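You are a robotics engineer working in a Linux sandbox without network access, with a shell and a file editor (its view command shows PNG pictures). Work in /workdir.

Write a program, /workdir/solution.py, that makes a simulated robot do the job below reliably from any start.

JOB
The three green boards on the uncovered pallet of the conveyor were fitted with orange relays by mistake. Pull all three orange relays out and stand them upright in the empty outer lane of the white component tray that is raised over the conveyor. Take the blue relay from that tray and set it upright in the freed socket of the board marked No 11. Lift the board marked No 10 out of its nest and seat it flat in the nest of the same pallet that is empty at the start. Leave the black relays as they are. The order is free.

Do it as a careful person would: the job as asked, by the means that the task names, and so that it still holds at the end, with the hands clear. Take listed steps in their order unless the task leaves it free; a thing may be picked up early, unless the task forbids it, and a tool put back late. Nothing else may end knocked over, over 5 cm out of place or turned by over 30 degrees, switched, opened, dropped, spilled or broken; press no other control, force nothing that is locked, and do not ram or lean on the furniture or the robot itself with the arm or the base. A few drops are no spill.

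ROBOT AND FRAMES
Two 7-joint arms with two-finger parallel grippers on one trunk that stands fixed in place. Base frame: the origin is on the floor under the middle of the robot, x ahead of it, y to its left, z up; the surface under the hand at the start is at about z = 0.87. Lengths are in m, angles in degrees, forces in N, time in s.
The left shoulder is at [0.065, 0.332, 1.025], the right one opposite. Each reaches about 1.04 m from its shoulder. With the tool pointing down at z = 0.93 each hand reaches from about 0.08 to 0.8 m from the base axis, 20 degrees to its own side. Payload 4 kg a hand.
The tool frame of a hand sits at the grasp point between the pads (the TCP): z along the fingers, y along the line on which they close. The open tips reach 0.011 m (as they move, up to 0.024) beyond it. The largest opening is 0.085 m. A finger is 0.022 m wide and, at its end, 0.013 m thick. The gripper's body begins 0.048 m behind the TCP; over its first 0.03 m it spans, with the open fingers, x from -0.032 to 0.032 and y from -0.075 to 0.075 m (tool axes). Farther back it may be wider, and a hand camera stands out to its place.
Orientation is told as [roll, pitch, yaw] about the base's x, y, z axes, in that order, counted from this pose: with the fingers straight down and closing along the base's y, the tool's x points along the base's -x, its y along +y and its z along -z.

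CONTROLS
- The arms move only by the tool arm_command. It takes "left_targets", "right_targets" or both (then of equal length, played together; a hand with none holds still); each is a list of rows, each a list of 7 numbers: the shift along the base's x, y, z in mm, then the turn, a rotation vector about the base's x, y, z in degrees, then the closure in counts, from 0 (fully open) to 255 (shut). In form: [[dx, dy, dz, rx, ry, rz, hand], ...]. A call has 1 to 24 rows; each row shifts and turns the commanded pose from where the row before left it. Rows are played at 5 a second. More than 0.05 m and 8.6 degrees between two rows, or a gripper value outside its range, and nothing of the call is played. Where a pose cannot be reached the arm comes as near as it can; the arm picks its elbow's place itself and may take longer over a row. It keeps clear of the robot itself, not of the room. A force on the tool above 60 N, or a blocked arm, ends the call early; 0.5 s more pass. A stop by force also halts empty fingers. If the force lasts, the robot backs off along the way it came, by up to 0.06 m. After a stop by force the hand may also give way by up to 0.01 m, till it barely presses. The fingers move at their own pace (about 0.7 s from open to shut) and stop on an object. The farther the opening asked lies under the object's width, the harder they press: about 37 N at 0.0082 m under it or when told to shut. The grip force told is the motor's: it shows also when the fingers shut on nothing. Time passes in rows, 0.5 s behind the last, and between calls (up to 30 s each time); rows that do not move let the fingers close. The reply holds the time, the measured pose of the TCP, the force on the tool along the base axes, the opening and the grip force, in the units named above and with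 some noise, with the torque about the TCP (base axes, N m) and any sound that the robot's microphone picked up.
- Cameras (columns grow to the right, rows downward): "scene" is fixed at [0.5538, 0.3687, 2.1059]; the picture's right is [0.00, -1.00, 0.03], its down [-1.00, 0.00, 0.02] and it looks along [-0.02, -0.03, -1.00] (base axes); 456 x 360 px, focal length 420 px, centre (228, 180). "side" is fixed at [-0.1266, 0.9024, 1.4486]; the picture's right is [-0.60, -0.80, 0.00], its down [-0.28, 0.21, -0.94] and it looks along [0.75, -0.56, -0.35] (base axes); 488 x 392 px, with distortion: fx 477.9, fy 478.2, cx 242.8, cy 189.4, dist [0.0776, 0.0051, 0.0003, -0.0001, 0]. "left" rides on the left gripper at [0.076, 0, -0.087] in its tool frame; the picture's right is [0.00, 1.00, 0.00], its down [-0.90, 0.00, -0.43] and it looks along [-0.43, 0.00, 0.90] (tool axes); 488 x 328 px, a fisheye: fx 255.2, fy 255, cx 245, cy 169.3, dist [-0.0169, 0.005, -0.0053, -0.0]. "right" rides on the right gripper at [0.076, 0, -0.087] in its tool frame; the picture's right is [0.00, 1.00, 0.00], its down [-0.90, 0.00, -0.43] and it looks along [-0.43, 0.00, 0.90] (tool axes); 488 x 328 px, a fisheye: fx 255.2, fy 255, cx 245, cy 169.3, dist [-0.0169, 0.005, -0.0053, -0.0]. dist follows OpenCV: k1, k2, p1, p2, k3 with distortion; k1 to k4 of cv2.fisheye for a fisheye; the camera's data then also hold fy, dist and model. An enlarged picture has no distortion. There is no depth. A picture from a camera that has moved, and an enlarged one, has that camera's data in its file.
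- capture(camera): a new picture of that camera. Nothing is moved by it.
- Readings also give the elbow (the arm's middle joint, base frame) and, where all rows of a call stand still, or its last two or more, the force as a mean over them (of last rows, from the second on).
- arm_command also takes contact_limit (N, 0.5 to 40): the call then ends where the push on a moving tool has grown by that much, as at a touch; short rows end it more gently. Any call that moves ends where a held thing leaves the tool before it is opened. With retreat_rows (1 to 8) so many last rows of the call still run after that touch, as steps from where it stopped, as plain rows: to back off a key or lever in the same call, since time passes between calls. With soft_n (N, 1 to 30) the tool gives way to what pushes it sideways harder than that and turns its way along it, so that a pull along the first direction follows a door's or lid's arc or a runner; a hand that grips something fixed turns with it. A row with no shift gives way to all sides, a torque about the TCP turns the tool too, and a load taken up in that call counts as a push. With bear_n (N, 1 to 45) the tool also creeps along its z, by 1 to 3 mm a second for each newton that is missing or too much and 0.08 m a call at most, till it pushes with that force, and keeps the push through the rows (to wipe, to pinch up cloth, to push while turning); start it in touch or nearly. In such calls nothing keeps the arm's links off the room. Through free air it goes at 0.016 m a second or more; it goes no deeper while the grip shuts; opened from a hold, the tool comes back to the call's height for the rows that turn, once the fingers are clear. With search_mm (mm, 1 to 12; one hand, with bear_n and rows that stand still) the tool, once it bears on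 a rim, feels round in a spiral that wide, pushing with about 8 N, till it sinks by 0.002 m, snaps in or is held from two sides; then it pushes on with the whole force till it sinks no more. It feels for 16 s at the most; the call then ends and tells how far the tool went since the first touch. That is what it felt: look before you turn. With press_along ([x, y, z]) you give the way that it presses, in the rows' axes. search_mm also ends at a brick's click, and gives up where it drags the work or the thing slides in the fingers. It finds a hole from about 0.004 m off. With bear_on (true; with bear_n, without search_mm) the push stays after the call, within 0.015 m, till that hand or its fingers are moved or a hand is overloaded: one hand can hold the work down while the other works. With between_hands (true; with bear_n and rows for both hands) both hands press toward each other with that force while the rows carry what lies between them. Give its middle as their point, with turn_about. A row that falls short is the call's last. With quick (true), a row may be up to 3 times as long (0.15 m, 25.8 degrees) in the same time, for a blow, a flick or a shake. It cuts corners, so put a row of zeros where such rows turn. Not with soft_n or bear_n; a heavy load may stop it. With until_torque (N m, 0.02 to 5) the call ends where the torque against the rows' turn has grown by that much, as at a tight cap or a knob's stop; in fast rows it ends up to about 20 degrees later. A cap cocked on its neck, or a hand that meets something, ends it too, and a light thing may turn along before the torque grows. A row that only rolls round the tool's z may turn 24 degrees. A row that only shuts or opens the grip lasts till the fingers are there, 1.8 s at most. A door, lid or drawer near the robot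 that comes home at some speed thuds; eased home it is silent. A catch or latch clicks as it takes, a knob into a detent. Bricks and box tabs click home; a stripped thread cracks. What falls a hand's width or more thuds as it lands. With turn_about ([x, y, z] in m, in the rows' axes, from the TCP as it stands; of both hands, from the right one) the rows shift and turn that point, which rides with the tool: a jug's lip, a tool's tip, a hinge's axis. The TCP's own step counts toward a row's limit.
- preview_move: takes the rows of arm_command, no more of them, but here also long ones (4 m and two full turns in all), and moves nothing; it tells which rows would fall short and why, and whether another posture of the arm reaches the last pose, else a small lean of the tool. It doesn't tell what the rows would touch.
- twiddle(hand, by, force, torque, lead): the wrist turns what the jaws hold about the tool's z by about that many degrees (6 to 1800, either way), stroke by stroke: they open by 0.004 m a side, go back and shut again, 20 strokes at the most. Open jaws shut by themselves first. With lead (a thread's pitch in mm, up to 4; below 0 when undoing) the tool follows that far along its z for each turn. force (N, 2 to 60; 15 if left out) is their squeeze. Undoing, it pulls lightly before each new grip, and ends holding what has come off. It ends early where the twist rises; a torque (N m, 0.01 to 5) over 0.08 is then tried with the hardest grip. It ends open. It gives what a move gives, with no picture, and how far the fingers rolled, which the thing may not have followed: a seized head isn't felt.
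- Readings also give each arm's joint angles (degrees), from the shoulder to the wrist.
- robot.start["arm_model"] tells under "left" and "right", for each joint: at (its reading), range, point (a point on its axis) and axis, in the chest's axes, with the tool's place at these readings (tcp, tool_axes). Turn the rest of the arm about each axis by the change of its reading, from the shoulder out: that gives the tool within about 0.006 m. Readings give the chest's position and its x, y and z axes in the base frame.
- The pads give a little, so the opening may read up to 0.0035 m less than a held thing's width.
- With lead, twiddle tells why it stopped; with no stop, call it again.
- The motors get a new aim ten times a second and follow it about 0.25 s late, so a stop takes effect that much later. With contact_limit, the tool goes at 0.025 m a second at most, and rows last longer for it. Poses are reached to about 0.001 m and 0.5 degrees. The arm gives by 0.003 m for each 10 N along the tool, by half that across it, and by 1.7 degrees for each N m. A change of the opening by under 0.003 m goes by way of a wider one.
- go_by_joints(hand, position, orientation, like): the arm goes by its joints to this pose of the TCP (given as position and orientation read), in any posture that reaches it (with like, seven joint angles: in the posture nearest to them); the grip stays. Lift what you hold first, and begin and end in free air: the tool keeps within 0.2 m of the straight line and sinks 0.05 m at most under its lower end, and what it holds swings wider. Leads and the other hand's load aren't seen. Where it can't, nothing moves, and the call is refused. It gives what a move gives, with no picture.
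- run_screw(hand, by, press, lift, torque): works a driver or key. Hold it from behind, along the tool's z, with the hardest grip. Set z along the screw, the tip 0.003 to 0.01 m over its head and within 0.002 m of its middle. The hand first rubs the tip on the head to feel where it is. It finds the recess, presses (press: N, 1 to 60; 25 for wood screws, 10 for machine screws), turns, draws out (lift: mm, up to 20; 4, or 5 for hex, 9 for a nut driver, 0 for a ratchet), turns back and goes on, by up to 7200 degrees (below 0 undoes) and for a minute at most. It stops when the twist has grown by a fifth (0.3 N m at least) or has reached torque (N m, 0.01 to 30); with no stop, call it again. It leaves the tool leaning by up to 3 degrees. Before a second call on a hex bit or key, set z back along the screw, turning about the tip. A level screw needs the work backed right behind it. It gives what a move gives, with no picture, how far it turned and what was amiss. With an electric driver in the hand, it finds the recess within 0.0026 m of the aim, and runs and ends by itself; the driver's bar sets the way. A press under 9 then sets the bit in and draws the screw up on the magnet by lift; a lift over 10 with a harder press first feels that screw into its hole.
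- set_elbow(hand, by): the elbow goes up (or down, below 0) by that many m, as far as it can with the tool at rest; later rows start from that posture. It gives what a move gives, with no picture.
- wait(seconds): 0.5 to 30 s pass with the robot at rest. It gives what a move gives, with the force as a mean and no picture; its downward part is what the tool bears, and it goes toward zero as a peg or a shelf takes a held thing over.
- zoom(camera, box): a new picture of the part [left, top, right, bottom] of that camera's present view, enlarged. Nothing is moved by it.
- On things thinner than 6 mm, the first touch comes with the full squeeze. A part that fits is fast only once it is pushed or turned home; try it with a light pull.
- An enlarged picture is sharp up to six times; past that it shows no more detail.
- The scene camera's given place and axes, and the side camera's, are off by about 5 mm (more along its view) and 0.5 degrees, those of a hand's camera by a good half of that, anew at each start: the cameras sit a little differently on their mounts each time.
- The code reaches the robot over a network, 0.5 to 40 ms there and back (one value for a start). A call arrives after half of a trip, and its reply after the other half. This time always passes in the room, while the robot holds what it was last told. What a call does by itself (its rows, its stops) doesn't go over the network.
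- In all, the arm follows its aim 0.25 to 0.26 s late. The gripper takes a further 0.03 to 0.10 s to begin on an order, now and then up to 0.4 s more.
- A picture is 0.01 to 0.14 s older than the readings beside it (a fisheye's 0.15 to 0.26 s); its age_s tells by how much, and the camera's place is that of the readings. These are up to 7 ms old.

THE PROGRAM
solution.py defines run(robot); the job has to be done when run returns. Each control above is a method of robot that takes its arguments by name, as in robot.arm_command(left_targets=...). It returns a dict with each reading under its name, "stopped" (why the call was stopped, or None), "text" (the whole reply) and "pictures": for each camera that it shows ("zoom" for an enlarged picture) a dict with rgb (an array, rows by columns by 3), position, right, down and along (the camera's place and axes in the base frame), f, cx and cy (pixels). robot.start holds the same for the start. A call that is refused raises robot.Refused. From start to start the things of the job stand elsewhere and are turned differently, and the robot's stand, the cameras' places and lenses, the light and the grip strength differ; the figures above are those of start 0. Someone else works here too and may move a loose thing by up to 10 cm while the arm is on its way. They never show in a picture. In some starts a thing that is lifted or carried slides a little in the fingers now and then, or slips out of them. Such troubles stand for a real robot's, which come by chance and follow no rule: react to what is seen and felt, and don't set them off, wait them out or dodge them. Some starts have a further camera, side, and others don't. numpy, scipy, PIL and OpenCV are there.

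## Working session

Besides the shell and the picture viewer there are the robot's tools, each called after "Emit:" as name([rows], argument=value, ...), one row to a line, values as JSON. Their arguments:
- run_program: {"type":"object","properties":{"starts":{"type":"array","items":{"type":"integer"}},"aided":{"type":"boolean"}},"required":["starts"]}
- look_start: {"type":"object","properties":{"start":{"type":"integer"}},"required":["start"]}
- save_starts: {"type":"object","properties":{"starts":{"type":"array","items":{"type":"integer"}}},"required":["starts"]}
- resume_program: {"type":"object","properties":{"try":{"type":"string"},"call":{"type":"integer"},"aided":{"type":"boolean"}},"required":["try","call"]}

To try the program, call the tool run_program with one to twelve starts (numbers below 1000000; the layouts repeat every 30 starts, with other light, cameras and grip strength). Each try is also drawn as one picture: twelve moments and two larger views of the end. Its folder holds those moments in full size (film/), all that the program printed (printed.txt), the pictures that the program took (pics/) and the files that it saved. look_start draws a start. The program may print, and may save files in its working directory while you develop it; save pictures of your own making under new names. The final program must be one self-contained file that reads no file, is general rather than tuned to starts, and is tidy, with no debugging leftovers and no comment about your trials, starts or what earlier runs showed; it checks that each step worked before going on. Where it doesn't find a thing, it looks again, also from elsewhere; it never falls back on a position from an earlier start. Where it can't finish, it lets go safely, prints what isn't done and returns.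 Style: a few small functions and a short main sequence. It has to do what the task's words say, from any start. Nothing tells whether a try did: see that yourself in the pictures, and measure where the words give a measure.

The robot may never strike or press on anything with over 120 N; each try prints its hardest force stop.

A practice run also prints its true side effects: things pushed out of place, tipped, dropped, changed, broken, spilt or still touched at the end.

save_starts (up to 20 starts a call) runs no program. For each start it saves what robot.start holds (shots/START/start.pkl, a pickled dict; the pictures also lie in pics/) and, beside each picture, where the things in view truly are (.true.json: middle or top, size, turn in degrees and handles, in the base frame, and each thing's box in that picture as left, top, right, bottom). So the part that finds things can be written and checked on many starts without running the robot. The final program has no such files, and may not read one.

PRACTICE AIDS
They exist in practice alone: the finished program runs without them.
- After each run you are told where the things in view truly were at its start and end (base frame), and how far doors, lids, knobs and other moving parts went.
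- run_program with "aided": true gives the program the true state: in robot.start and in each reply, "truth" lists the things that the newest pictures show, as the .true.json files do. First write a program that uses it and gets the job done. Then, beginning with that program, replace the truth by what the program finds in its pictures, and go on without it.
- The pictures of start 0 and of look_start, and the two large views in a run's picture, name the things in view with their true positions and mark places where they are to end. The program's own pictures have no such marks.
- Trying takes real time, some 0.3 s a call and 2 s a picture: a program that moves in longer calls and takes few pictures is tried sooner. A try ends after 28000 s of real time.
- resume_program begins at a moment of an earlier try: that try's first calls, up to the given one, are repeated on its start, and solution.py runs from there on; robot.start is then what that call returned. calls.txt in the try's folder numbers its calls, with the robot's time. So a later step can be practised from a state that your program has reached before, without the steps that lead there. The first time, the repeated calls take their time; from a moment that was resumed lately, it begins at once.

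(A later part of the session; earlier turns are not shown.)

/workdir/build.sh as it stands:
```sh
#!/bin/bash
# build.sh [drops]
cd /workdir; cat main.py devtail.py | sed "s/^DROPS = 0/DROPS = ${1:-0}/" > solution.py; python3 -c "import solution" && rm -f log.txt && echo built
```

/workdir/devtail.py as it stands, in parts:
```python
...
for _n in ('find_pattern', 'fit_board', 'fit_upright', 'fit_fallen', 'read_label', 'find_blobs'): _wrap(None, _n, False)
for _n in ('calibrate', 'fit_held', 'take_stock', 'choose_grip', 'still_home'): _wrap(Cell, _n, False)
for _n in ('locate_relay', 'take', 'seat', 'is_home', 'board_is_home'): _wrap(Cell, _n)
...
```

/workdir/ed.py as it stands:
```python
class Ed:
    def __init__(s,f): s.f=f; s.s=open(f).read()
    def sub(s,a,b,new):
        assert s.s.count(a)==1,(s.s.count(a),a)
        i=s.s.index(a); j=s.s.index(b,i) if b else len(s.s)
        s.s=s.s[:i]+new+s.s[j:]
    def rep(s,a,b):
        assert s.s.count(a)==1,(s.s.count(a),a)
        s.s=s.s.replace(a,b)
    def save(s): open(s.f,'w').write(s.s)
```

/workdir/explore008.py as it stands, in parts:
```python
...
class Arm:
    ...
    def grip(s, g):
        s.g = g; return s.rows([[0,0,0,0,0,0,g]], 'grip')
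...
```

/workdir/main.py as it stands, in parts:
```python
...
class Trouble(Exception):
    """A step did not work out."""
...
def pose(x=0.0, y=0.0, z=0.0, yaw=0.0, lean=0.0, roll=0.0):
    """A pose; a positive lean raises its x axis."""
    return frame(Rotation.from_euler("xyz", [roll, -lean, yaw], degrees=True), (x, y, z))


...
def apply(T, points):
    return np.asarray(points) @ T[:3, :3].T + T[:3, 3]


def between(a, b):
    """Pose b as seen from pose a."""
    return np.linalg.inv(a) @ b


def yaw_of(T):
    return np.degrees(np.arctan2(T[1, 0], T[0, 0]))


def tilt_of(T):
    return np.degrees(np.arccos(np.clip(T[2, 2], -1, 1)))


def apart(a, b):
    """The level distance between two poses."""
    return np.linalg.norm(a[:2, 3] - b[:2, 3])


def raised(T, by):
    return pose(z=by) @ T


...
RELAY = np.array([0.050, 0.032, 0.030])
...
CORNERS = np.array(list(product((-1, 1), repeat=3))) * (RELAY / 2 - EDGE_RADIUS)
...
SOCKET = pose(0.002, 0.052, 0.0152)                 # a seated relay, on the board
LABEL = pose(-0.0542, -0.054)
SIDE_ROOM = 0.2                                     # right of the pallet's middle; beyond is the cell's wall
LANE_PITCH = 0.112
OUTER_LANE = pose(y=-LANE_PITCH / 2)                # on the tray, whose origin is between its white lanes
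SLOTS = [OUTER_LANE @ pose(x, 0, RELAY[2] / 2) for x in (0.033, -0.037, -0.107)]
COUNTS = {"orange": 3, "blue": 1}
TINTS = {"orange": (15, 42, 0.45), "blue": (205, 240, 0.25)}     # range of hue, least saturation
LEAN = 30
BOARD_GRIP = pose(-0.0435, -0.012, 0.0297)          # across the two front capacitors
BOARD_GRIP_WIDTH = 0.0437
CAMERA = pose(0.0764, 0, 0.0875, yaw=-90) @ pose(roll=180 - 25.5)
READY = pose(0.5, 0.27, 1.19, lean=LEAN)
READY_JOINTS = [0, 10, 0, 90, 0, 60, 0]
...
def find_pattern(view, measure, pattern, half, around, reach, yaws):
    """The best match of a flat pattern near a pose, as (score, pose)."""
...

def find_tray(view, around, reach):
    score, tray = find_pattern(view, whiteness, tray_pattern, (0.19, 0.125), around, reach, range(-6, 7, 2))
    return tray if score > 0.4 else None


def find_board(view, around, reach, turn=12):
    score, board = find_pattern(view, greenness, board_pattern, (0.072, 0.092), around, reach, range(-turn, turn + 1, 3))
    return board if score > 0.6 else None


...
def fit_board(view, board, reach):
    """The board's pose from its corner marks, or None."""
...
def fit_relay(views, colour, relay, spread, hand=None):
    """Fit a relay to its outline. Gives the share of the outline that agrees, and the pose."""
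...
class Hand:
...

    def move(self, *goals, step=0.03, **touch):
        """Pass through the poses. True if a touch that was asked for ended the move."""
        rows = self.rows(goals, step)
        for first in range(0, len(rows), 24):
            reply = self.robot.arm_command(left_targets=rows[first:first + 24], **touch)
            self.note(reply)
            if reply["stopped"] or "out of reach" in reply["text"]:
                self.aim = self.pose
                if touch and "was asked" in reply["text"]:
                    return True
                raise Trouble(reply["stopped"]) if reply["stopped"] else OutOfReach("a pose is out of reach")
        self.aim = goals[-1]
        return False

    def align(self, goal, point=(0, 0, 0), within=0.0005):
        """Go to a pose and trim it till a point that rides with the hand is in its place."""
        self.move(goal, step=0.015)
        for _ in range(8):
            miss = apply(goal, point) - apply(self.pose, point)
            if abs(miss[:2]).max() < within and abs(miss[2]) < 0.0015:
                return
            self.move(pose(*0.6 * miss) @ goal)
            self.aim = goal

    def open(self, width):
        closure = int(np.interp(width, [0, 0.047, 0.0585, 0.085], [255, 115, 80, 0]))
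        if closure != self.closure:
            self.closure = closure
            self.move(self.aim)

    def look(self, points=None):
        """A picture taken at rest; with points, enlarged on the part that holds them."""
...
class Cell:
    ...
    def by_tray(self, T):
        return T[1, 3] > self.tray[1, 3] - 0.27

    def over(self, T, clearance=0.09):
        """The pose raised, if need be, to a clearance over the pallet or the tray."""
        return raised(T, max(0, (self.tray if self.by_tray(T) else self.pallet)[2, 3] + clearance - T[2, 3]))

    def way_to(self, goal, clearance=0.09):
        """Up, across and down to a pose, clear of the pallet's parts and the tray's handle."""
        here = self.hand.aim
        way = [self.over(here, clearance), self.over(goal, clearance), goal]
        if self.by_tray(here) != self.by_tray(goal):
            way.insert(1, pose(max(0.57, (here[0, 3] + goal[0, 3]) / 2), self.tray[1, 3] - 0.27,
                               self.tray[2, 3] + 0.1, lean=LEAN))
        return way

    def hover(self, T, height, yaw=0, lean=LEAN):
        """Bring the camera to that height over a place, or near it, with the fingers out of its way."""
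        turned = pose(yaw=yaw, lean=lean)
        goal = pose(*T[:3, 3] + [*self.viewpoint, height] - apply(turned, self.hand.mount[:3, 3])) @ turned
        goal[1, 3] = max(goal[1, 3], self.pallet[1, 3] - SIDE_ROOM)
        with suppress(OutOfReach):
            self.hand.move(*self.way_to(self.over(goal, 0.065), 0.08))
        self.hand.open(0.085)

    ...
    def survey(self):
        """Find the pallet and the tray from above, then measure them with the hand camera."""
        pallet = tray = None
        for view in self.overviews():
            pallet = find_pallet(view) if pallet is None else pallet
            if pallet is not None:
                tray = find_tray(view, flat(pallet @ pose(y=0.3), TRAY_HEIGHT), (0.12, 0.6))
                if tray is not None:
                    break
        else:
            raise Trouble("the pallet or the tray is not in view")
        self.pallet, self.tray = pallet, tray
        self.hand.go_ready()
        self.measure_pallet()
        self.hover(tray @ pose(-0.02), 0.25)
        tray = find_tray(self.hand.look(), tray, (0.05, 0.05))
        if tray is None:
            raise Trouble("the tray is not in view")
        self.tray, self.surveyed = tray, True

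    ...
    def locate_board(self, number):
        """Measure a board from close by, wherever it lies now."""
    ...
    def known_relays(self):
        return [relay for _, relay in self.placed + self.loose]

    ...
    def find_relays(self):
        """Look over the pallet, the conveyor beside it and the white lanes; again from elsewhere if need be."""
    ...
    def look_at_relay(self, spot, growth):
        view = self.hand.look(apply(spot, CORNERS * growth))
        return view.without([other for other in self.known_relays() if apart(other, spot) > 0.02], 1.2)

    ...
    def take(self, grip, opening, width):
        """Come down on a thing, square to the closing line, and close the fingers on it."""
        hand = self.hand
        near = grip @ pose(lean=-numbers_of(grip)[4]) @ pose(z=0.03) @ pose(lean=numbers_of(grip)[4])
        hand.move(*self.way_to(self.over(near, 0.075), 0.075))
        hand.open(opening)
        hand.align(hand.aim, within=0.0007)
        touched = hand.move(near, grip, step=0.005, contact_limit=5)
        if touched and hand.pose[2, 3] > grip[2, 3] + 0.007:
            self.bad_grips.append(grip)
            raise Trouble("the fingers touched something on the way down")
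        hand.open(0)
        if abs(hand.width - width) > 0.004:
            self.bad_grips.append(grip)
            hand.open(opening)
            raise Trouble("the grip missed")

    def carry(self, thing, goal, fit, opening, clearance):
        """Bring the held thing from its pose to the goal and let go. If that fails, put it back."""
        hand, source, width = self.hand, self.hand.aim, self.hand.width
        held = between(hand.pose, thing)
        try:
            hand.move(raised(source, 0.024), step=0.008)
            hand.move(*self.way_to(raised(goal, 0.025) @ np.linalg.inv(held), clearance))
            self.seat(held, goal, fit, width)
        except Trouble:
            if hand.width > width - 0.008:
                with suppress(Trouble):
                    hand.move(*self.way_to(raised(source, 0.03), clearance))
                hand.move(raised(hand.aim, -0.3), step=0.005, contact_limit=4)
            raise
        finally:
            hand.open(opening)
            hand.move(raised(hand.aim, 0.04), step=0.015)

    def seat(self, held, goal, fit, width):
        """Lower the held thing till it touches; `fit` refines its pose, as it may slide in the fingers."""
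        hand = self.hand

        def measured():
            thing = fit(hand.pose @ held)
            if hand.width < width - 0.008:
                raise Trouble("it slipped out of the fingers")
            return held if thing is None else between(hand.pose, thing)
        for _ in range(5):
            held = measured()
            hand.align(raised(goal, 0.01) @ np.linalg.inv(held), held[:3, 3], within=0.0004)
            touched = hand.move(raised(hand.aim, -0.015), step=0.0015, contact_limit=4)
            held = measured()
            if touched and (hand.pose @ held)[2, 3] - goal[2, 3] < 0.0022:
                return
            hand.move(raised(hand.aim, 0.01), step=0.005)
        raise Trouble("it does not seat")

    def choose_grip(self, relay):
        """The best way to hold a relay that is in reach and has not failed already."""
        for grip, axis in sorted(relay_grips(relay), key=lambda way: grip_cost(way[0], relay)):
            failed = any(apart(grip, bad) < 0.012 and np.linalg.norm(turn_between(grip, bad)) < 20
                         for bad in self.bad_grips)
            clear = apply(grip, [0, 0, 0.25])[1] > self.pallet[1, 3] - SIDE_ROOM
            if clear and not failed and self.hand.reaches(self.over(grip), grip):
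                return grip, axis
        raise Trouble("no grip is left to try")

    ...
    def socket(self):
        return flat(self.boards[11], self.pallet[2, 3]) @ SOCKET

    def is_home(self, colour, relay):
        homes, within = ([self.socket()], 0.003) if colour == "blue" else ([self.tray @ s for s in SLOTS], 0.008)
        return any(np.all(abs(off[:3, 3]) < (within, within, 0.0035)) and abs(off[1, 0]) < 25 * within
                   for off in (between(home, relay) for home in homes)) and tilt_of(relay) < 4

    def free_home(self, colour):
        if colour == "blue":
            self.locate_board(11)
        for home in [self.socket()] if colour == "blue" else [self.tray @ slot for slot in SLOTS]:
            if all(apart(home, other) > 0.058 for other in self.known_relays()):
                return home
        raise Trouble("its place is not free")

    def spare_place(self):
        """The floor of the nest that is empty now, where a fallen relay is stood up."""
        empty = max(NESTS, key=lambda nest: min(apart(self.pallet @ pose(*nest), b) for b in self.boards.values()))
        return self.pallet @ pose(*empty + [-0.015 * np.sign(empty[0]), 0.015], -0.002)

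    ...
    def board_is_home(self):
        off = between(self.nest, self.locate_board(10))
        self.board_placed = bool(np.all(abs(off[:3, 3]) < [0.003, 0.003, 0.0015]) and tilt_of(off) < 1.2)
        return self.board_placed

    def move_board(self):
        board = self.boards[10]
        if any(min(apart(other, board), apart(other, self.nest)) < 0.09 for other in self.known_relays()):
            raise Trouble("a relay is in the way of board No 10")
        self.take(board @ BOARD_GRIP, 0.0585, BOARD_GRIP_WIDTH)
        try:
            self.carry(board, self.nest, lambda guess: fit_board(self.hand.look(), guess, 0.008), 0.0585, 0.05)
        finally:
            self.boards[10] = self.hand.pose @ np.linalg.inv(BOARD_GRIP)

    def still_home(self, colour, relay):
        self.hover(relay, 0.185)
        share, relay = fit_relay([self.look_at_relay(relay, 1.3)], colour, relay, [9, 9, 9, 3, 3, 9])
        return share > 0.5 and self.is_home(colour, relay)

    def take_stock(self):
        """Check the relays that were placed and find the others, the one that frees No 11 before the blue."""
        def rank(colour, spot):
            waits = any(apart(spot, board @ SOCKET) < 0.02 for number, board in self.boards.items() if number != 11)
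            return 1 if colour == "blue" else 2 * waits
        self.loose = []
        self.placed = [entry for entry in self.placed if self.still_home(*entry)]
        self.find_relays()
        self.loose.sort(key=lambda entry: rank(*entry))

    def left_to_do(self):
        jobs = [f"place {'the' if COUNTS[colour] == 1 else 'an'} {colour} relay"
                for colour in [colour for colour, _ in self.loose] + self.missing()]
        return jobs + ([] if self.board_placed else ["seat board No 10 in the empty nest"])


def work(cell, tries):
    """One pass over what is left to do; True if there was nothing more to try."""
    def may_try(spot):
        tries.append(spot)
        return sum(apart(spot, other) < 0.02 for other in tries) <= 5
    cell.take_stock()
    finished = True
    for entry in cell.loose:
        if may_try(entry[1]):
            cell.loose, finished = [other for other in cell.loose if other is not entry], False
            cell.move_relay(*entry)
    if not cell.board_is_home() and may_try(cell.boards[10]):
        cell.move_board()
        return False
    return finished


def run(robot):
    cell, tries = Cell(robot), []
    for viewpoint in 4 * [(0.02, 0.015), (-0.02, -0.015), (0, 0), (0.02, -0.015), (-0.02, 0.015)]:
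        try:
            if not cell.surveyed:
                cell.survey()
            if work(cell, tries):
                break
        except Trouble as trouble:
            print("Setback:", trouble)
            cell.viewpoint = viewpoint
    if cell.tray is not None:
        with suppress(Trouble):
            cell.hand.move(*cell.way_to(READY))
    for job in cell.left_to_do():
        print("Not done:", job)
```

View /workdir/v/m1.png

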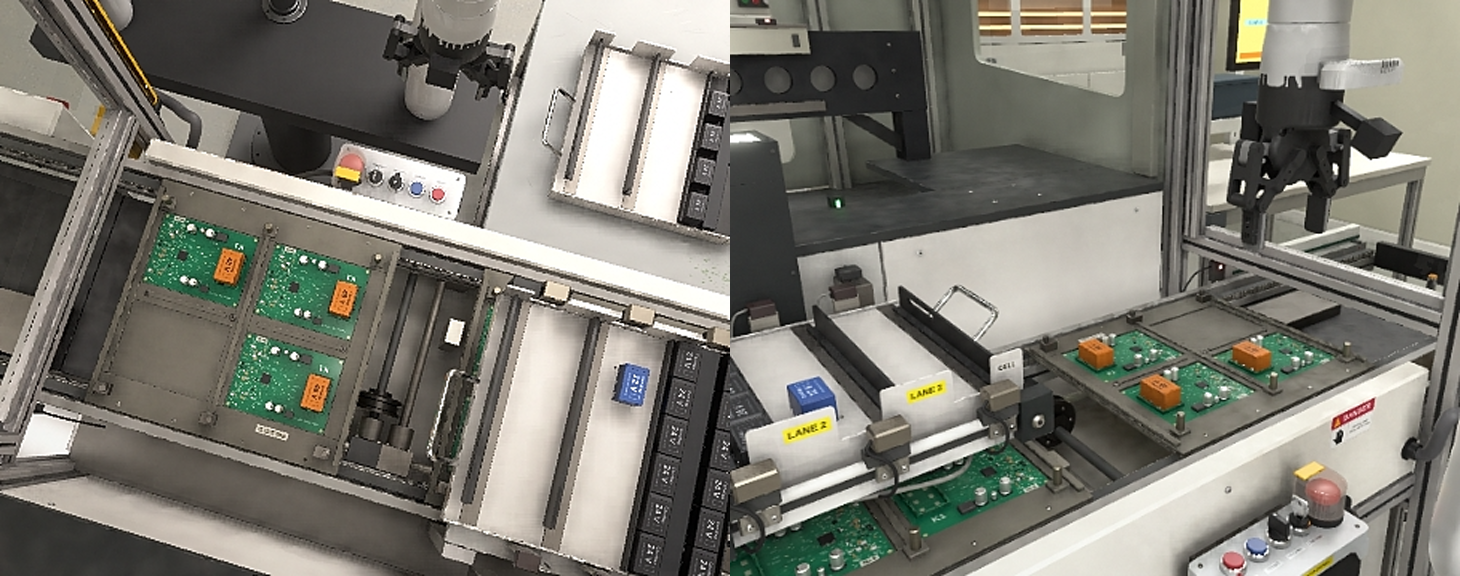

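```bash
cd /workdir && python3 - <<'EOF'
from ed import Ed
e=Ed('main.py')
e.sub("SLOTS = [OUTER_LANE","COUNTS =",'''LANE_HALF = (0.147, 0.036)
SLOTS = [0.033, -0.037, -0.107, *np.arange(-0.115, 0.12, 0.005)]        # along the lane, the best first
''')
e.sub("SIDE_ROOM = 0.2","LANE_PITCH =","")
e.rep('''READY = pose(''','''HAND_OUTLINE = np.array([[x, side * y, z] for side in (1, -1) for x, y, z in (
    (0.011, 0.045, -0.02), (-0.011, 0.045, -0.02), (0.032, 0.075, 0.06), (-0.032, 0.075, 0.06), (0.1, 0.03, 0.09),
    (0.11, 0.04, 0.17), (0, 0.055, 0.16), (-0.055, 0, 0.16), (0, 0.06, 0.27), (-0.06, 0, 0.27))])
READY = pose(''')
e.rep("max(goal[1, 3], self.pallet[1, 3] - SIDE_ROOM)","max(goal[1, 3], self.pallet[1, 3] - 0.2)      # the cell's side wall")
e.rep('''            clear = apply(grip, [0, 0, 0.25])[1] > self.pallet[1, 3] - SIDE_ROOM
            if clear and not failed and''','''            if self.has_room(grip) and not failed and''')
e.rep('''    def choose_grip(self, relay):''','''    def has_room(self, grip):
        """Can the hand come down to a pose past the cell's side wall and the tray's edge and handle?"""
        outline = apply(grip, HAND_OUTLINE)
        x, y, z = (outline - self.tray[:3, 3]).T
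        under_tray = grip[2, 3] < self.tray[2, 3] and np.any((z < 0.05) & (y > np.where(abs(x) < 0.1, -0.195, -0.135)))
        return not under_tray and outline[:, 1].min() > self.pallet[1, 3] - 0.285

    def choose_grip(self, relay):''')
e.sub("    def way_to(self","    def hover(",'''    def way_to(self, goal, clearance=0.09):
        """Up, across and down to a pose. The climb to the tray's height is made over the pallet."""
        way = [self.over(self.hand.aim, clearance), self.over(goal, clearance), goal]
        if self.by_tray(way[0]) != self.by_tray(goal):
            x = max(way[:2], key=self.by_tray)[0, 3]
            way.insert(1, pose(max(0.57, x), self.pallet[1, 3] + 0.14, self.tray[2, 3] + 0.09, lean=LEAN))
        return way

''')
e.rep("def move(self, *goals, step=0.03, **touch):","def move(self, *goals, step=0.048, **touch):")
e.rep('''def find_tray(view, around, reach):
    score, tray = find_pattern(view, whiteness, tray_pattern, (0.19, 0.125), around, reach, range(-6, 7, 2))''',
'''def find_tray(view, around, reach, yaws=(0,)):
    score, tray = find_pattern(view, whiteness, tray_pattern, (0.19, 0.125), around, reach, yaws)''')
e.rep("TRAY_HEIGHT), (0.12, 0.6))","TRAY_HEIGHT), (0.12, 0.6), range(-6, 7, 2))")
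e.rep("tray = find_tray(self.hand.look(), tray, (0.05, 0.05))","tray = find_tray(self.hand.look(), pose(*tray[:3, 3], yaw_of(self.pallet)), (0.05, 0.05))")
e.rep("raised(goal, 0.025) @ np.linalg.inv(held), clearance))","raised(goal, min(0.035, clearance / 2)) @ np.linalg.inv(held), clearance))")
e.rep('''            hand.align(raised(goal, 0.01) @ np.linalg.inv(held), held[:3, 3], within=0.0004)
''','''            above = raised(goal, 0.01) @ np.linalg.inv(held)
            if hand.move(above, step=0.005, contact_limit=6):
                raise Trouble("something is in its place")
            hand.align(above, held[:3, 3], within=0.0004)
''')
e.sub("    def align(self","    def open(",'''    def align(self, point=(0, 0, 0), within=0.0005):
        """Trim the pose till a point that rides with the hand is where it was sent."""
        goal = self.aim
        for _ in range(8):
            miss = apply(goal, point) - apply(self.pose, point)
            if abs(miss[:2]).max() < within and abs(miss[2]) < 0.0015:
                return
            self.move(pose(*0.6 * miss) @ goal)
            self.aim = goal

''')
e.rep("hand.align(above, held[:3, 3], within=0.0004)","hand.align(held[:3, 3], within=0.0004)")
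e.rep("hand.align(hand.aim, within=0.0007)","hand.align(within=0.0007)")
e.sub("    def is_home(self","    def spare_place(",'''    def is_home(self, colour, relay):
        off = between(self.socket() if colour == "blue" else self.tray @ OUTER_LANE, relay)
        room = RELAY[:2] / 2 + 0.002 if colour == "blue" else LANE_HALF
        return np.all(abs(apply(off, CORNERS)[:, :2]) < room) and abs(off[2, 3]) < 0.0035 and tilt_of(relay) < 4

    def free_home(self, colour):
        if colour == "blue":
            self.locate_board(11)
        for home in [self.socket()] if colour == "blue" else [self.tray @ OUTER_LANE @ pose(x) for x in SLOTS]:
            if all(apart(home, other) > 0.06 for other in self.known_relays()):
                return home
        raise Trouble(f"the {colour} relay's place is not free")

''')
e.sub("OUTER_LANE = ","LANE_HALF","OUTER_LANE = pose(0, -LANE_PITCH / 2, RELAY[2] / 2)                     # a relay there, seen from the tray\n")
e.sub("    def move_board(self):","    def left_to_do(",'''    def move_board(self):
        for _ in range(3):
            if self.board_is_home():
                return
            board = self.boards[10]
            if any(min(apart(other, board), apart(other, self.nest)) < 0.09 for other in self.known_relays()):
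                raise Trouble("a relay is in the way of board No 10")
            self.take(board @ BOARD_GRIP, 0.0585, BOARD_GRIP_WIDTH)
            try:
                self.carry(board, self.nest, lambda guess: fit_board(self.hand.look(), guess, 0.008), 0.0585, 0.05)
            finally:
                self.boards[10] = self.hand.pose @ np.linalg.inv(BOARD_GRIP)
        raise Trouble("board No 10 does not lie flat")

    # keeping track

    def stand_back(self):
        """Go to where the hand is clear of everything and sees both the pallet and the outer lane."""
        self.hover(self.pallet @ pose(-0.06, 0.29), 0.39, lean=25)

    def still_home(self, colour, relay):
        """Check a placed relay from where the hand is, and from close by if there is doubt."""
        for close in (False, True):
            if close:
                self.hover(relay, 0.185)
            share, seen = fit_relay([self.look_at_relay(relay, 1.3)], colour, relay, [5, 5, 1, 1, 1, 5])
            if share > 0.5 and self.is_home(colour, seen):
                return True
        return False

    def board_still_home(self):
        board = find_board(self.hand.look(), self.nest, (0.02, 0.02), 0)
        return (board is not None and apart(board, self.nest) < 0.006) or self.board_is_home()

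    def take_stock(self):
        """Check what was placed and find the other relays; those that can wait come after the blue one."""
        def rank(colour, spot):
            waits = any(apart(spot, board @ SOCKET) < 0.02 for number, board in self.boards.items() if number != 11)
            return 1 if colour == "blue" else 2 * waits
        self.loose = []
        self.stand_back()
        self.board_placed = self.board_placed and self.board_still_home()
        self.placed = [entry for entry in self.placed if self.still_home(*entry)]
        self.find_relays()
        self.loose.sort(key=lambda entry: rank(*entry))

''')
e.rep('''    if not cell.board_is_home() and may_try(cell.boards[10]):
        cell.move_board()
        return False
    return finished''','''    if not cell.board_placed and may_try(cell.boards[10]):
        finished = False
        cell.move_board()
    return finished''')
e.rep("            cell.hand.move(*cell.way_to(READY))\n","            cell.stand_back()\n")
e.save()
e=Ed('devtail.py')
e.rep("'choose_grip', 'still_home')","'choose_grip', 'still_home', 'board_still_home')")
e.save()
EOF
./build.sh 4
```

```text
built
```

Emit:
run_program(starts=[1,5,7,8], aided=true)

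```text
start 1: the program ran to its end; ended at 1252 s after 1079 calls; force stops 0; side effects: orange relay tipped; stock relay tipped; stock relay was dropped, not set down; blue relay was dropped, not set down; orange relay was dropped, not set down; pressed on tray stand with the arm or base; picture: runs/016_start1/film.png
truly, at the start (base frame, m): relay middle [0.524, 0.3, 0.948], turned -90.0 degrees; third lane of the cell component tray top [0.631, 0.602, 1.064], turned -90.0 degrees; relay middle [0.674, 0.3, 0.948], turned -90.0 degrees; relay middle [0.524, 0.113, 0.948], turned -90.0 degrees; relay middle [0.551, 0.714, 1.079], turned -90.0 degrees; relay socket of board No 11 top [0.674, 0.3, 0.933], turned -90.0 degrees; circuit board middle [0.522, 0.061, 0.941], turned -90.0 degrees; back right nest of pallet 3 top [0.672, 0.061, 0.931], turned -90.0 degrees; main switch middle [0.295, -0.335, 0.79], turned to 90.0 degrees (shut 0.0, open 90.0); emergency stop cover middle [0.291, 0.244, 0.903], turned to -0.0 degrees (shut 0.0, open 135.0); conveyor direction switch middle [0.292, 0.323, 0.885], turned to 0.0 degrees (shut -45.0, open 45.0); conveyor emergency stop middle [0.292, 0.244, 0.897], slid to 0.0 (shut 0.0, open 0.007); conveyor key switch middle [0.292, 0.287, 0.885], turned to 0.0 degrees (shut 0.0, open 90.0); conveyor start button middle [0.292, 0.36, 0.875], slid to -0.0 (shut 0.0, open 0.004); conveyor stop button middle [0.292, 0.398, 0.875], slid to -0.0 (shut 0.0, open 0.004); circuit board middle [0.522, 0.248, 0.941], turned -90.0 degrees
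truly, at the end (base frame, m): relay middle [0.503, 0.421, 0.87], turned 90.0 degrees; third lane of the cell component tray top [0.637, 0.604, 1.064], turned -89.0 degrees; relay middle [0.683, 0.733, 0.826], turned -122.0 degrees; relay middle [0.671, 0.601, 1.079], turned -91.0 degrees; relay middle [0.675, 0.3, 0.948], turned 90.0 degrees; relay socket of board No 11 top [0.675, 0.3, 0.933], turned -90.0 degrees; circuit board middle [0.522, 0.061, 0.941], turned -90.0 degrees; back right nest of pallet 3 top [0.673, 0.061, 0.931], turned -90.0 degrees; circuit board middle [0.523, 0.602, 0.941], turned -90.0 degrees; cell component tray middle [0.635, 0.696, 1.071], turned -89.0 degrees; relay middle [0.505, 0.777, 1.079], turned -90.0 degrees; main switch middle [0.295, -0.335, 0.79], turned to 90.0 degrees (shut 0.0, open 90.0); circuit board middle [0.521, 0.248, 0.941], turned -90.0 degrees; relay middle [0.556, 0.778, 1.079], turned -89.0 degrees; circuit board middle [0.673, 0.602, 0.941], turned -90.0 degrees; relay middle [0.607, 0.779, 1.079], turned -88.0 degrees
truly, parts that move: main switch turns from 0 (shut) to 90 (open) degrees: 90 at the start, 90 to 90 on the way, 90 at the end; emergency stop cover turns from 0 (shut) to 135 (open) degrees: -0 at the start, -0 to -0 on the way, -0 at the end; conveyor direction switch turns from -45 (shut) to 45 (open) degrees: 0 at the start, 0 to 0 on the way, 0 at the end; conveyor emergency stop slides from 0 (shut) to 7 (open) mm: 0 at the start, 0 to 0 on the way, 0 at the end; conveyor key switch turns from 0 (shut) to 90 (open) degrees: 0 at the start, 0 to 0 on the way, 0 at the end; conveyor start button slides from 0 (shut) to 4 (open) mm: -0 at the start, -0 to -0 on the way, -0 at the end; conveyor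 stop button slides from 0 (shut) to 4 (open) mm: -0 at the start, -0 to -0 on the way, -0 at the end
Setback: INJECTED drop in row 5 of 12
Setback: INJECTED drop in row 1 of 15
Setback: the fingers touched something on the way down
Setback: INJECTED drop in row 12 of 24
Setback: INJECTED drop in row 11 of 24
Setback: stopped in row 21 (left hand): the arm was blocked (upper arm on something outside); the commanded pose is now the measured one
Setback: stopped in row 7 (left hand): the held thing left the tool; the commanded pose is now the measured one
Setback: stopped in row 22 (left hand): the arm was blocked (upper arm on something outside); the commanded pose is now the measured one
Setback: stopped in row 22 (left hand): the arm was blocked (upper arm on something outside); the commanded pose is now the measured one
Setback: stopped in row 8 (left hand): the arm was blocked (upper arm on something outside); the commanded pose is now the measured one
Setback: stopped in row 7 (left hand): the held thing left the tool; the commanded pose is now the measured one
Setback: stopped in row 13 (left hand): the held thing left the tool; the commanded pose is now the measured one
Setback: it is not where it was
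Setback: the fingers touched something on the way down
Setback: stopped in row 4 (left hand): the arm was blocked (upper arm on something outside); the commanded pose is now the measured one
Setback: it is not where it was
Setback: stopped in row 6 (left hand): the arm was blocked (upper arm on something outside); the commanded pose is now the measured one
Setback: it is not where it was
Setback: it is not where it was
Setback: it is not where it was
Not done: place an orange relay
Not done: place an orange relay
Not done: seat board No 10 in the empty nest

start 5: the program ran to its end; ended at 1231 s after 1209 calls; force stops 0; side effects: none; picture: runs/016_start5/film.png
truly, at the start (base frame, m): relay middle [0.524, 0.3, 0.948], turned -90.0 degrees; third lane of the cell component tray top [0.634, 0.617, 1.064], turned -90.0 degrees; relay middle [0.674, 0.3, 0.948], turned -90.0 degrees; relay middle [0.524, 0.113, 0.948], turned -90.0 degrees; relay middle [0.555, 0.73, 1.079], turned -90.0 degrees; relay socket of board No 11 top [0.674, 0.3, 0.933], turned -90.0 degrees; circuit board middle [0.522, 0.061, 0.941], turned -90.0 degrees; back right nest of pallet 3 top [0.672, 0.061, 0.931], turned -90.0 degrees; main switch middle [0.295, -0.335, 0.79], turned to 90.0 degrees (shut 0.0, open 90.0); conveyor direction switch middle [0.292, 0.323, 0.885], turned to 0.0 degrees (shut -45.0, open 45.0); emergency stop cover middle [0.291, 0.244, 0.903], turned to -0.0 degrees (shut 0.0, open 135.0); conveyor stop button middle [0.292, 0.398, 0.875], slid to -0.0 (shut 0.0, open 0.004); conveyor start button middle [0.292, 0.36, 0.875], slid to -0.0 (shut 0.0, open 0.004); conveyor key switch middle [0.292, 0.287, 0.885], turned to 0.0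 degrees (shut 0.0, open 90.0); conveyor emergency stop middle [0.292, 0.244, 0.897], slid to 0.0 (shut 0.0, open 0.007); circuit board middle [0.522, 0.248, 0.941], turned -90.0 degrees
truly, at the end (base frame, m): relay middle [0.534, 0.616, 1.079], turned -90.0 degrees; third lane of the cell component tray top [0.634, 0.617, 1.064], turned -90.0 degrees; relay middle [0.676, 0.616, 1.079], turned -90.0 degrees; relay middle [0.606, 0.615, 1.079], turned -91.0 degrees; relay middle [0.675, 0.302, 0.948], turned 90.0 degrees; relay socket of board No 11 top [0.675, 0.301, 0.933], turned -90.0 degrees; circuit board middle [0.671, 0.062, 0.941], turned -90.0 degrees; back right nest of pallet 3 top [0.673, 0.061, 0.931], turned -90.0 degrees; circuit board middle [0.522, 0.602, 0.941], turned -90.0 degrees; circuit board middle [0.521, 0.246, 0.941], turned -90.0 degrees; cell component tray middle [0.634, 0.709, 1.071], turned -90.0 degrees; main switch middle [0.295, -0.335, 0.79], turned to 90.0 degrees (shut 0.0, open 90.0); circuit board middle [0.672, 0.602, 0.941], turned -90.0 degrees; circuit board middle [0.673, 0.249, 0.941], turned -90.0 degrees; relay middle [0.506, 0.792, 1.079], turned -91.0 degrees; relay middle [0.558, 0.792, 1.079], turned -91.0 degrees
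truly, parts that move: main switch turns from 0 (shut) to 90 (open) degrees: 90 at the start, 90 to 90 on the way, 90 at the end; conveyor direction switch turns from -45 (shut) to 45 (open) degrees: 0 at the start, 0 to 0 on the way, 0 at the end; emergency stop cover turns from 0 (shut) to 135 (open) degrees: -0 at the start, -0 to -0 on the way, -0 at the end; conveyor stop button slides from 0 (shut) to 4 (open) mm: -0 at the start, -0 to -0 on the way, -0 at the end; conveyor start button slides from 0 (shut) to 4 (open) mm: -0 at the start, -0 to -0 on the way, -0 at the end; conveyor key switch turns from 0 (shut) to 90 (open) degrees: 0 at the start, 0 to 0 on the way, 0 at the end; conveyor emergency stop slides from 0 (shut) to 7 (open) mm: 0 at the start, 0 to 0 on the way, 0 at the end
Setback: INJECTED drop in row 5 of 12
Setback: it does not seat
Setback: stopped in row 4 (left hand): the held thing left the tool; the commanded pose is now the measured one
Setback: INJECTED drop in row 7 of 10
Setback: INJECTED drop in row 9 of 15
Setback: stopped in row 2 (left hand): the held thing left the tool; the commanded pose is now the measured one
Setback: stopped in row 10 (left hand): the held thing left the tool; the commanded pose is now the measured one
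Setback: stopped in row 9 (left hand): the held thing left the tool; the commanded pose is now the measured one
Setback: it does not seat
Setback: it does not seat
Setback: it does not seat
Setback: it does not seat
Setback: it does not seat
Setback: stopped in row 9 (left hand): the held thing left the tool; the commanded pose is now the measured one

start 7: the program ran to its end; ended at 492 s after 476 calls; force stops 0; side effects: stock relay tipped; stock relay was dropped, not set down; picture: runs/016_start7/film.png
truly, at the start (base frame, m): relay middle [0.524, 0.3, 0.948], turned -90.0 degrees; third lane of the cell component tray top [0.631, 0.629, 1.064], turned -90.0 degrees; relay middle [0.674, 0.3, 0.948], turned -90.0 degrees; relay middle [0.524, 0.113, 0.948], turned -90.0 degrees; relay middle [0.551, 0.741, 1.079], turned -90.0 degrees; relay socket of board No 11 top [0.674, 0.3, 0.933], turned -90.0 degrees; circuit board middle [0.522, 0.061, 0.941], turned -90.0 degrees; back right nest of pallet 3 top [0.672, 0.061, 0.931], turned -90.0 degrees; main switch middle [0.295, -0.335, 0.79], turned to 90.0 degrees (shut 0.0, open 90.0); emergency stop cover middle [0.291, 0.244, 0.903], turned to -0.0 degrees (shut 0.0, open 135.0); conveyor direction switch middle [0.292, 0.323, 0.885], turned to 0.0 degrees (shut -45.0, open 45.0); conveyor emergency stop middle [0.292, 0.244, 0.897], slid to 0.0 (shut 0.0, open 0.007); conveyor key switch middle [0.292, 0.287, 0.885], turned to 0.0 degrees (shut 0.0, open 90.0); conveyor start button middle [0.292, 0.36, 0.875], slid to -0.0 (shut 0.0, open 0.004); conveyor stop button middle [0.292, 0.398, 0.875], slid to -0.0 (shut 0.0, open 0.004); circuit board middle [0.522, 0.248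, 0.941], turned -90.0 degrees
truly, at the end (base frame, m): relay middle [0.6, 0.627, 1.079], turned -90.0 degrees; third lane of the cell component tray top [0.631, 0.629, 1.064], turned -90.0 degrees; relay middle [0.65, 0.505, 0.835], turned -158.0 degrees; relay middle [0.669, 0.628, 1.079], turned -90.0 degrees; relay middle [0.675, 0.3, 0.948], turned -90.0 degrees; relay socket of board No 11 top [0.675, 0.3, 0.933], turned -90.0 degrees; circuit board middle [0.672, 0.061, 0.941], turned -90.0 degrees; back right nest of pallet 3 top [0.673, 0.061, 0.931], turned -90.0 degrees; circuit board middle [0.522, 0.602, 0.941], turned -90.0 degrees; cell component tray middle [0.631, 0.721, 1.071], turned -90.0 degrees; circuit board middle [0.522, 0.249, 0.941], turned -90.0 degrees; circuit board middle [0.672, 0.602, 0.941], turned -90.0 degrees; main switch middle [0.295, -0.335, 0.79], turned to 90.0 degrees (shut 0.0, open 90.0); relay middle [0.501, 0.804, 1.079], turned -91.0 degrees; relay middle [0.552, 0.804, 1.079], turned -90.0 degrees; circuit board middle [0.674, 0.248, 0.941], turned -90.0 degrees
truly, parts that move: main switch turns from 0 (shut) to 90 (open) degrees: 90 at the start, 90 to 90 on the way, 90 at the end; emergency stop cover turns from 0 (shut) to 135 (open) degrees: -0 at the start, -0 to -0 on the way, -0 at the end; conveyor direction switch turns from -45 (shut) to 45 (open) degrees: 0 at the start, 0 to 0 on the way, 0 at the end; conveyor emergency stop slides from 0 (shut) to 7 (open) mm: 0 at the start, 0 to 0 on the way, 0 at the end; conveyor key switch turns from 0 (shut) to 90 (open) degrees: 0 at the start, 0 to 0 on the way, 0 at the end; conveyor start button slides from 0 (shut) to 4 (open) mm: -0 at the start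, -0 to -0 on the way, -0 at the end; conveyor stop button slides from 0 (shut) to 4 (open) mm: -0 at the start, -0 to -0 on the way, -0 at the end
Setback: INJECTED drop in row 4 of 12
Setback: it is not where it was
Setback: it is not where it was
Setback: it is not where it was
Setback: it is not where it was
Setback: it is not where it was
Setback: it is not where it was
Setback: it is not where it was
Setback: INJECTED drop in row 6 of 15
Setback: INJECTED drop in row 8 of 15
Setback: INJECTED drop in row 3 of 13
Not done: place an orange relay

start 8: the program ran to its end; ended at 550 s after 497 calls; force stops 0; side effects: stock relay tipped; stock relay was dropped, not set down; picture: runs/016_start8/film.png
truly, at the start (base frame, m): relay middle [0.524, 0.3, 0.948], turned -90.0 degrees; third lane of the cell component tray top [0.631, 0.605, 1.064], turned -90.0 degrees; relay middle [0.674, 0.3, 0.948], turned -90.0 degrees; relay middle [0.524, 0.113, 0.948], turned -90.0 degrees; relay middle [0.551, 0.717, 1.079], turned -90.0 degrees; relay socket of board No 11 top [0.674, 0.3, 0.933], turned -90.0 degrees; circuit board middle [0.522, 0.061, 0.941], turned -90.0 degrees; back right nest of pallet 3 top [0.672, 0.061, 0.931], turned -90.0 degrees; main switch middle [0.295, -0.335, 0.79], turned to 90.0 degrees (shut 0.0, open 90.0); emergency stop cover middle [0.291, 0.244, 0.903], turned to -0.0 degrees (shut 0.0, open 135.0); conveyor emergency stop middle [0.292, 0.244, 0.897], slid to 0.0 (shut 0.0, open 0.007); conveyor key switch middle [0.292, 0.287, 0.885], turned to 0.0 degrees (shut 0.0, open 90.0); conveyor direction switch middle [0.292, 0.323, 0.885], turned to 0.0 degrees (shut -45.0, open 45.0); conveyor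 start button middle [0.292, 0.36, 0.875], slid to -0.0 (shut 0.0, open 0.004); conveyor stop button middle [0.292, 0.398, 0.875], slid to -0.0 (shut 0.0, open 0.004); circuit board middle [0.522, 0.248, 0.941], turned -90.0 degrees
truly, at the end (base frame, m): relay middle [0.605, 0.603, 1.079], turned -90.0 degrees; third lane of the cell component tray top [0.631, 0.605, 1.064], turned -90.0 degrees; relay middle [0.676, 0.602, 1.079], turned -90.0 degrees; relay middle [0.552, 0.546, 0.826], turned -74.0 degrees; relay middle [0.674, 0.301, 0.948], turned -90.0 degrees; relay socket of board No 11 top [0.674, 0.301, 0.933], turned -90.0 degrees; circuit board middle [0.673, 0.061, 0.941], turned -90.0 degrees; back right nest of pallet 3 top [0.673, 0.061, 0.931], turned -90.0 degrees; circuit board middle [0.522, 0.602, 0.941], turned -90.0 degrees; cell component tray middle [0.631, 0.697, 1.071], turned -90.0 degrees; main switch middle [0.295, -0.335, 0.79], turned to 90.0 degrees (shut 0.0, open 90.0); relay middle [0.501, 0.78, 1.079], turned -91.0 degrees; circuit board middle [0.522, 0.248, 0.941], turned -90.0 degrees; relay middle [0.552, 0.78, 1.079], turned -90.0 degrees; circuit board middle [0.672, 0.602, 0.941], turned -90.0 degrees; relay middle [0.603, 0.78, 1.079], turned -90.0 degrees
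truly, parts that move: main switch turns from 0 (shut) to 90 (open) degrees: 90 at the start, 90 to 90 on the way, 90 at the end; emergency stop cover turns from 0 (shut) to 135 (open) degrees: -0 at the start, -0 to -0 on the way, -0 at the end; conveyor emergency stop slides from 0 (shut) to 7 (open) mm: 0 at the start, 0 to 0 on the way, 0 at the end; conveyor key switch turns from 0 (shut) to 90 (open) degrees: 0 at the start, 0 to 0 on the way, 0 at the end; conveyor direction switch turns from -45 (shut) to 45 (open) degrees: 0 at the start, 0 to 0 on the way, 0 at the end; conveyor start button slides from 0 (shut) to 4 (open) mm: -0 at the start, -0 to -0 on the way, -0 at the end; conveyor stop button slides from 0 (shut) to 4 (open) mm: -0 at the start, -0 to -0 on the way, -0 at the end
Setback: INJECTED drop in row 1 of 12
Setback: INJECTED drop in row 9 of 14
Setback: INJECTED drop in row 4 of 13
Setback: INJECTED drop in row 14 of 21
Setback: stopped in row 8 (left hand): the held thing left the tool; the commanded pose is now the measured one
Not done: place an orange relay
```

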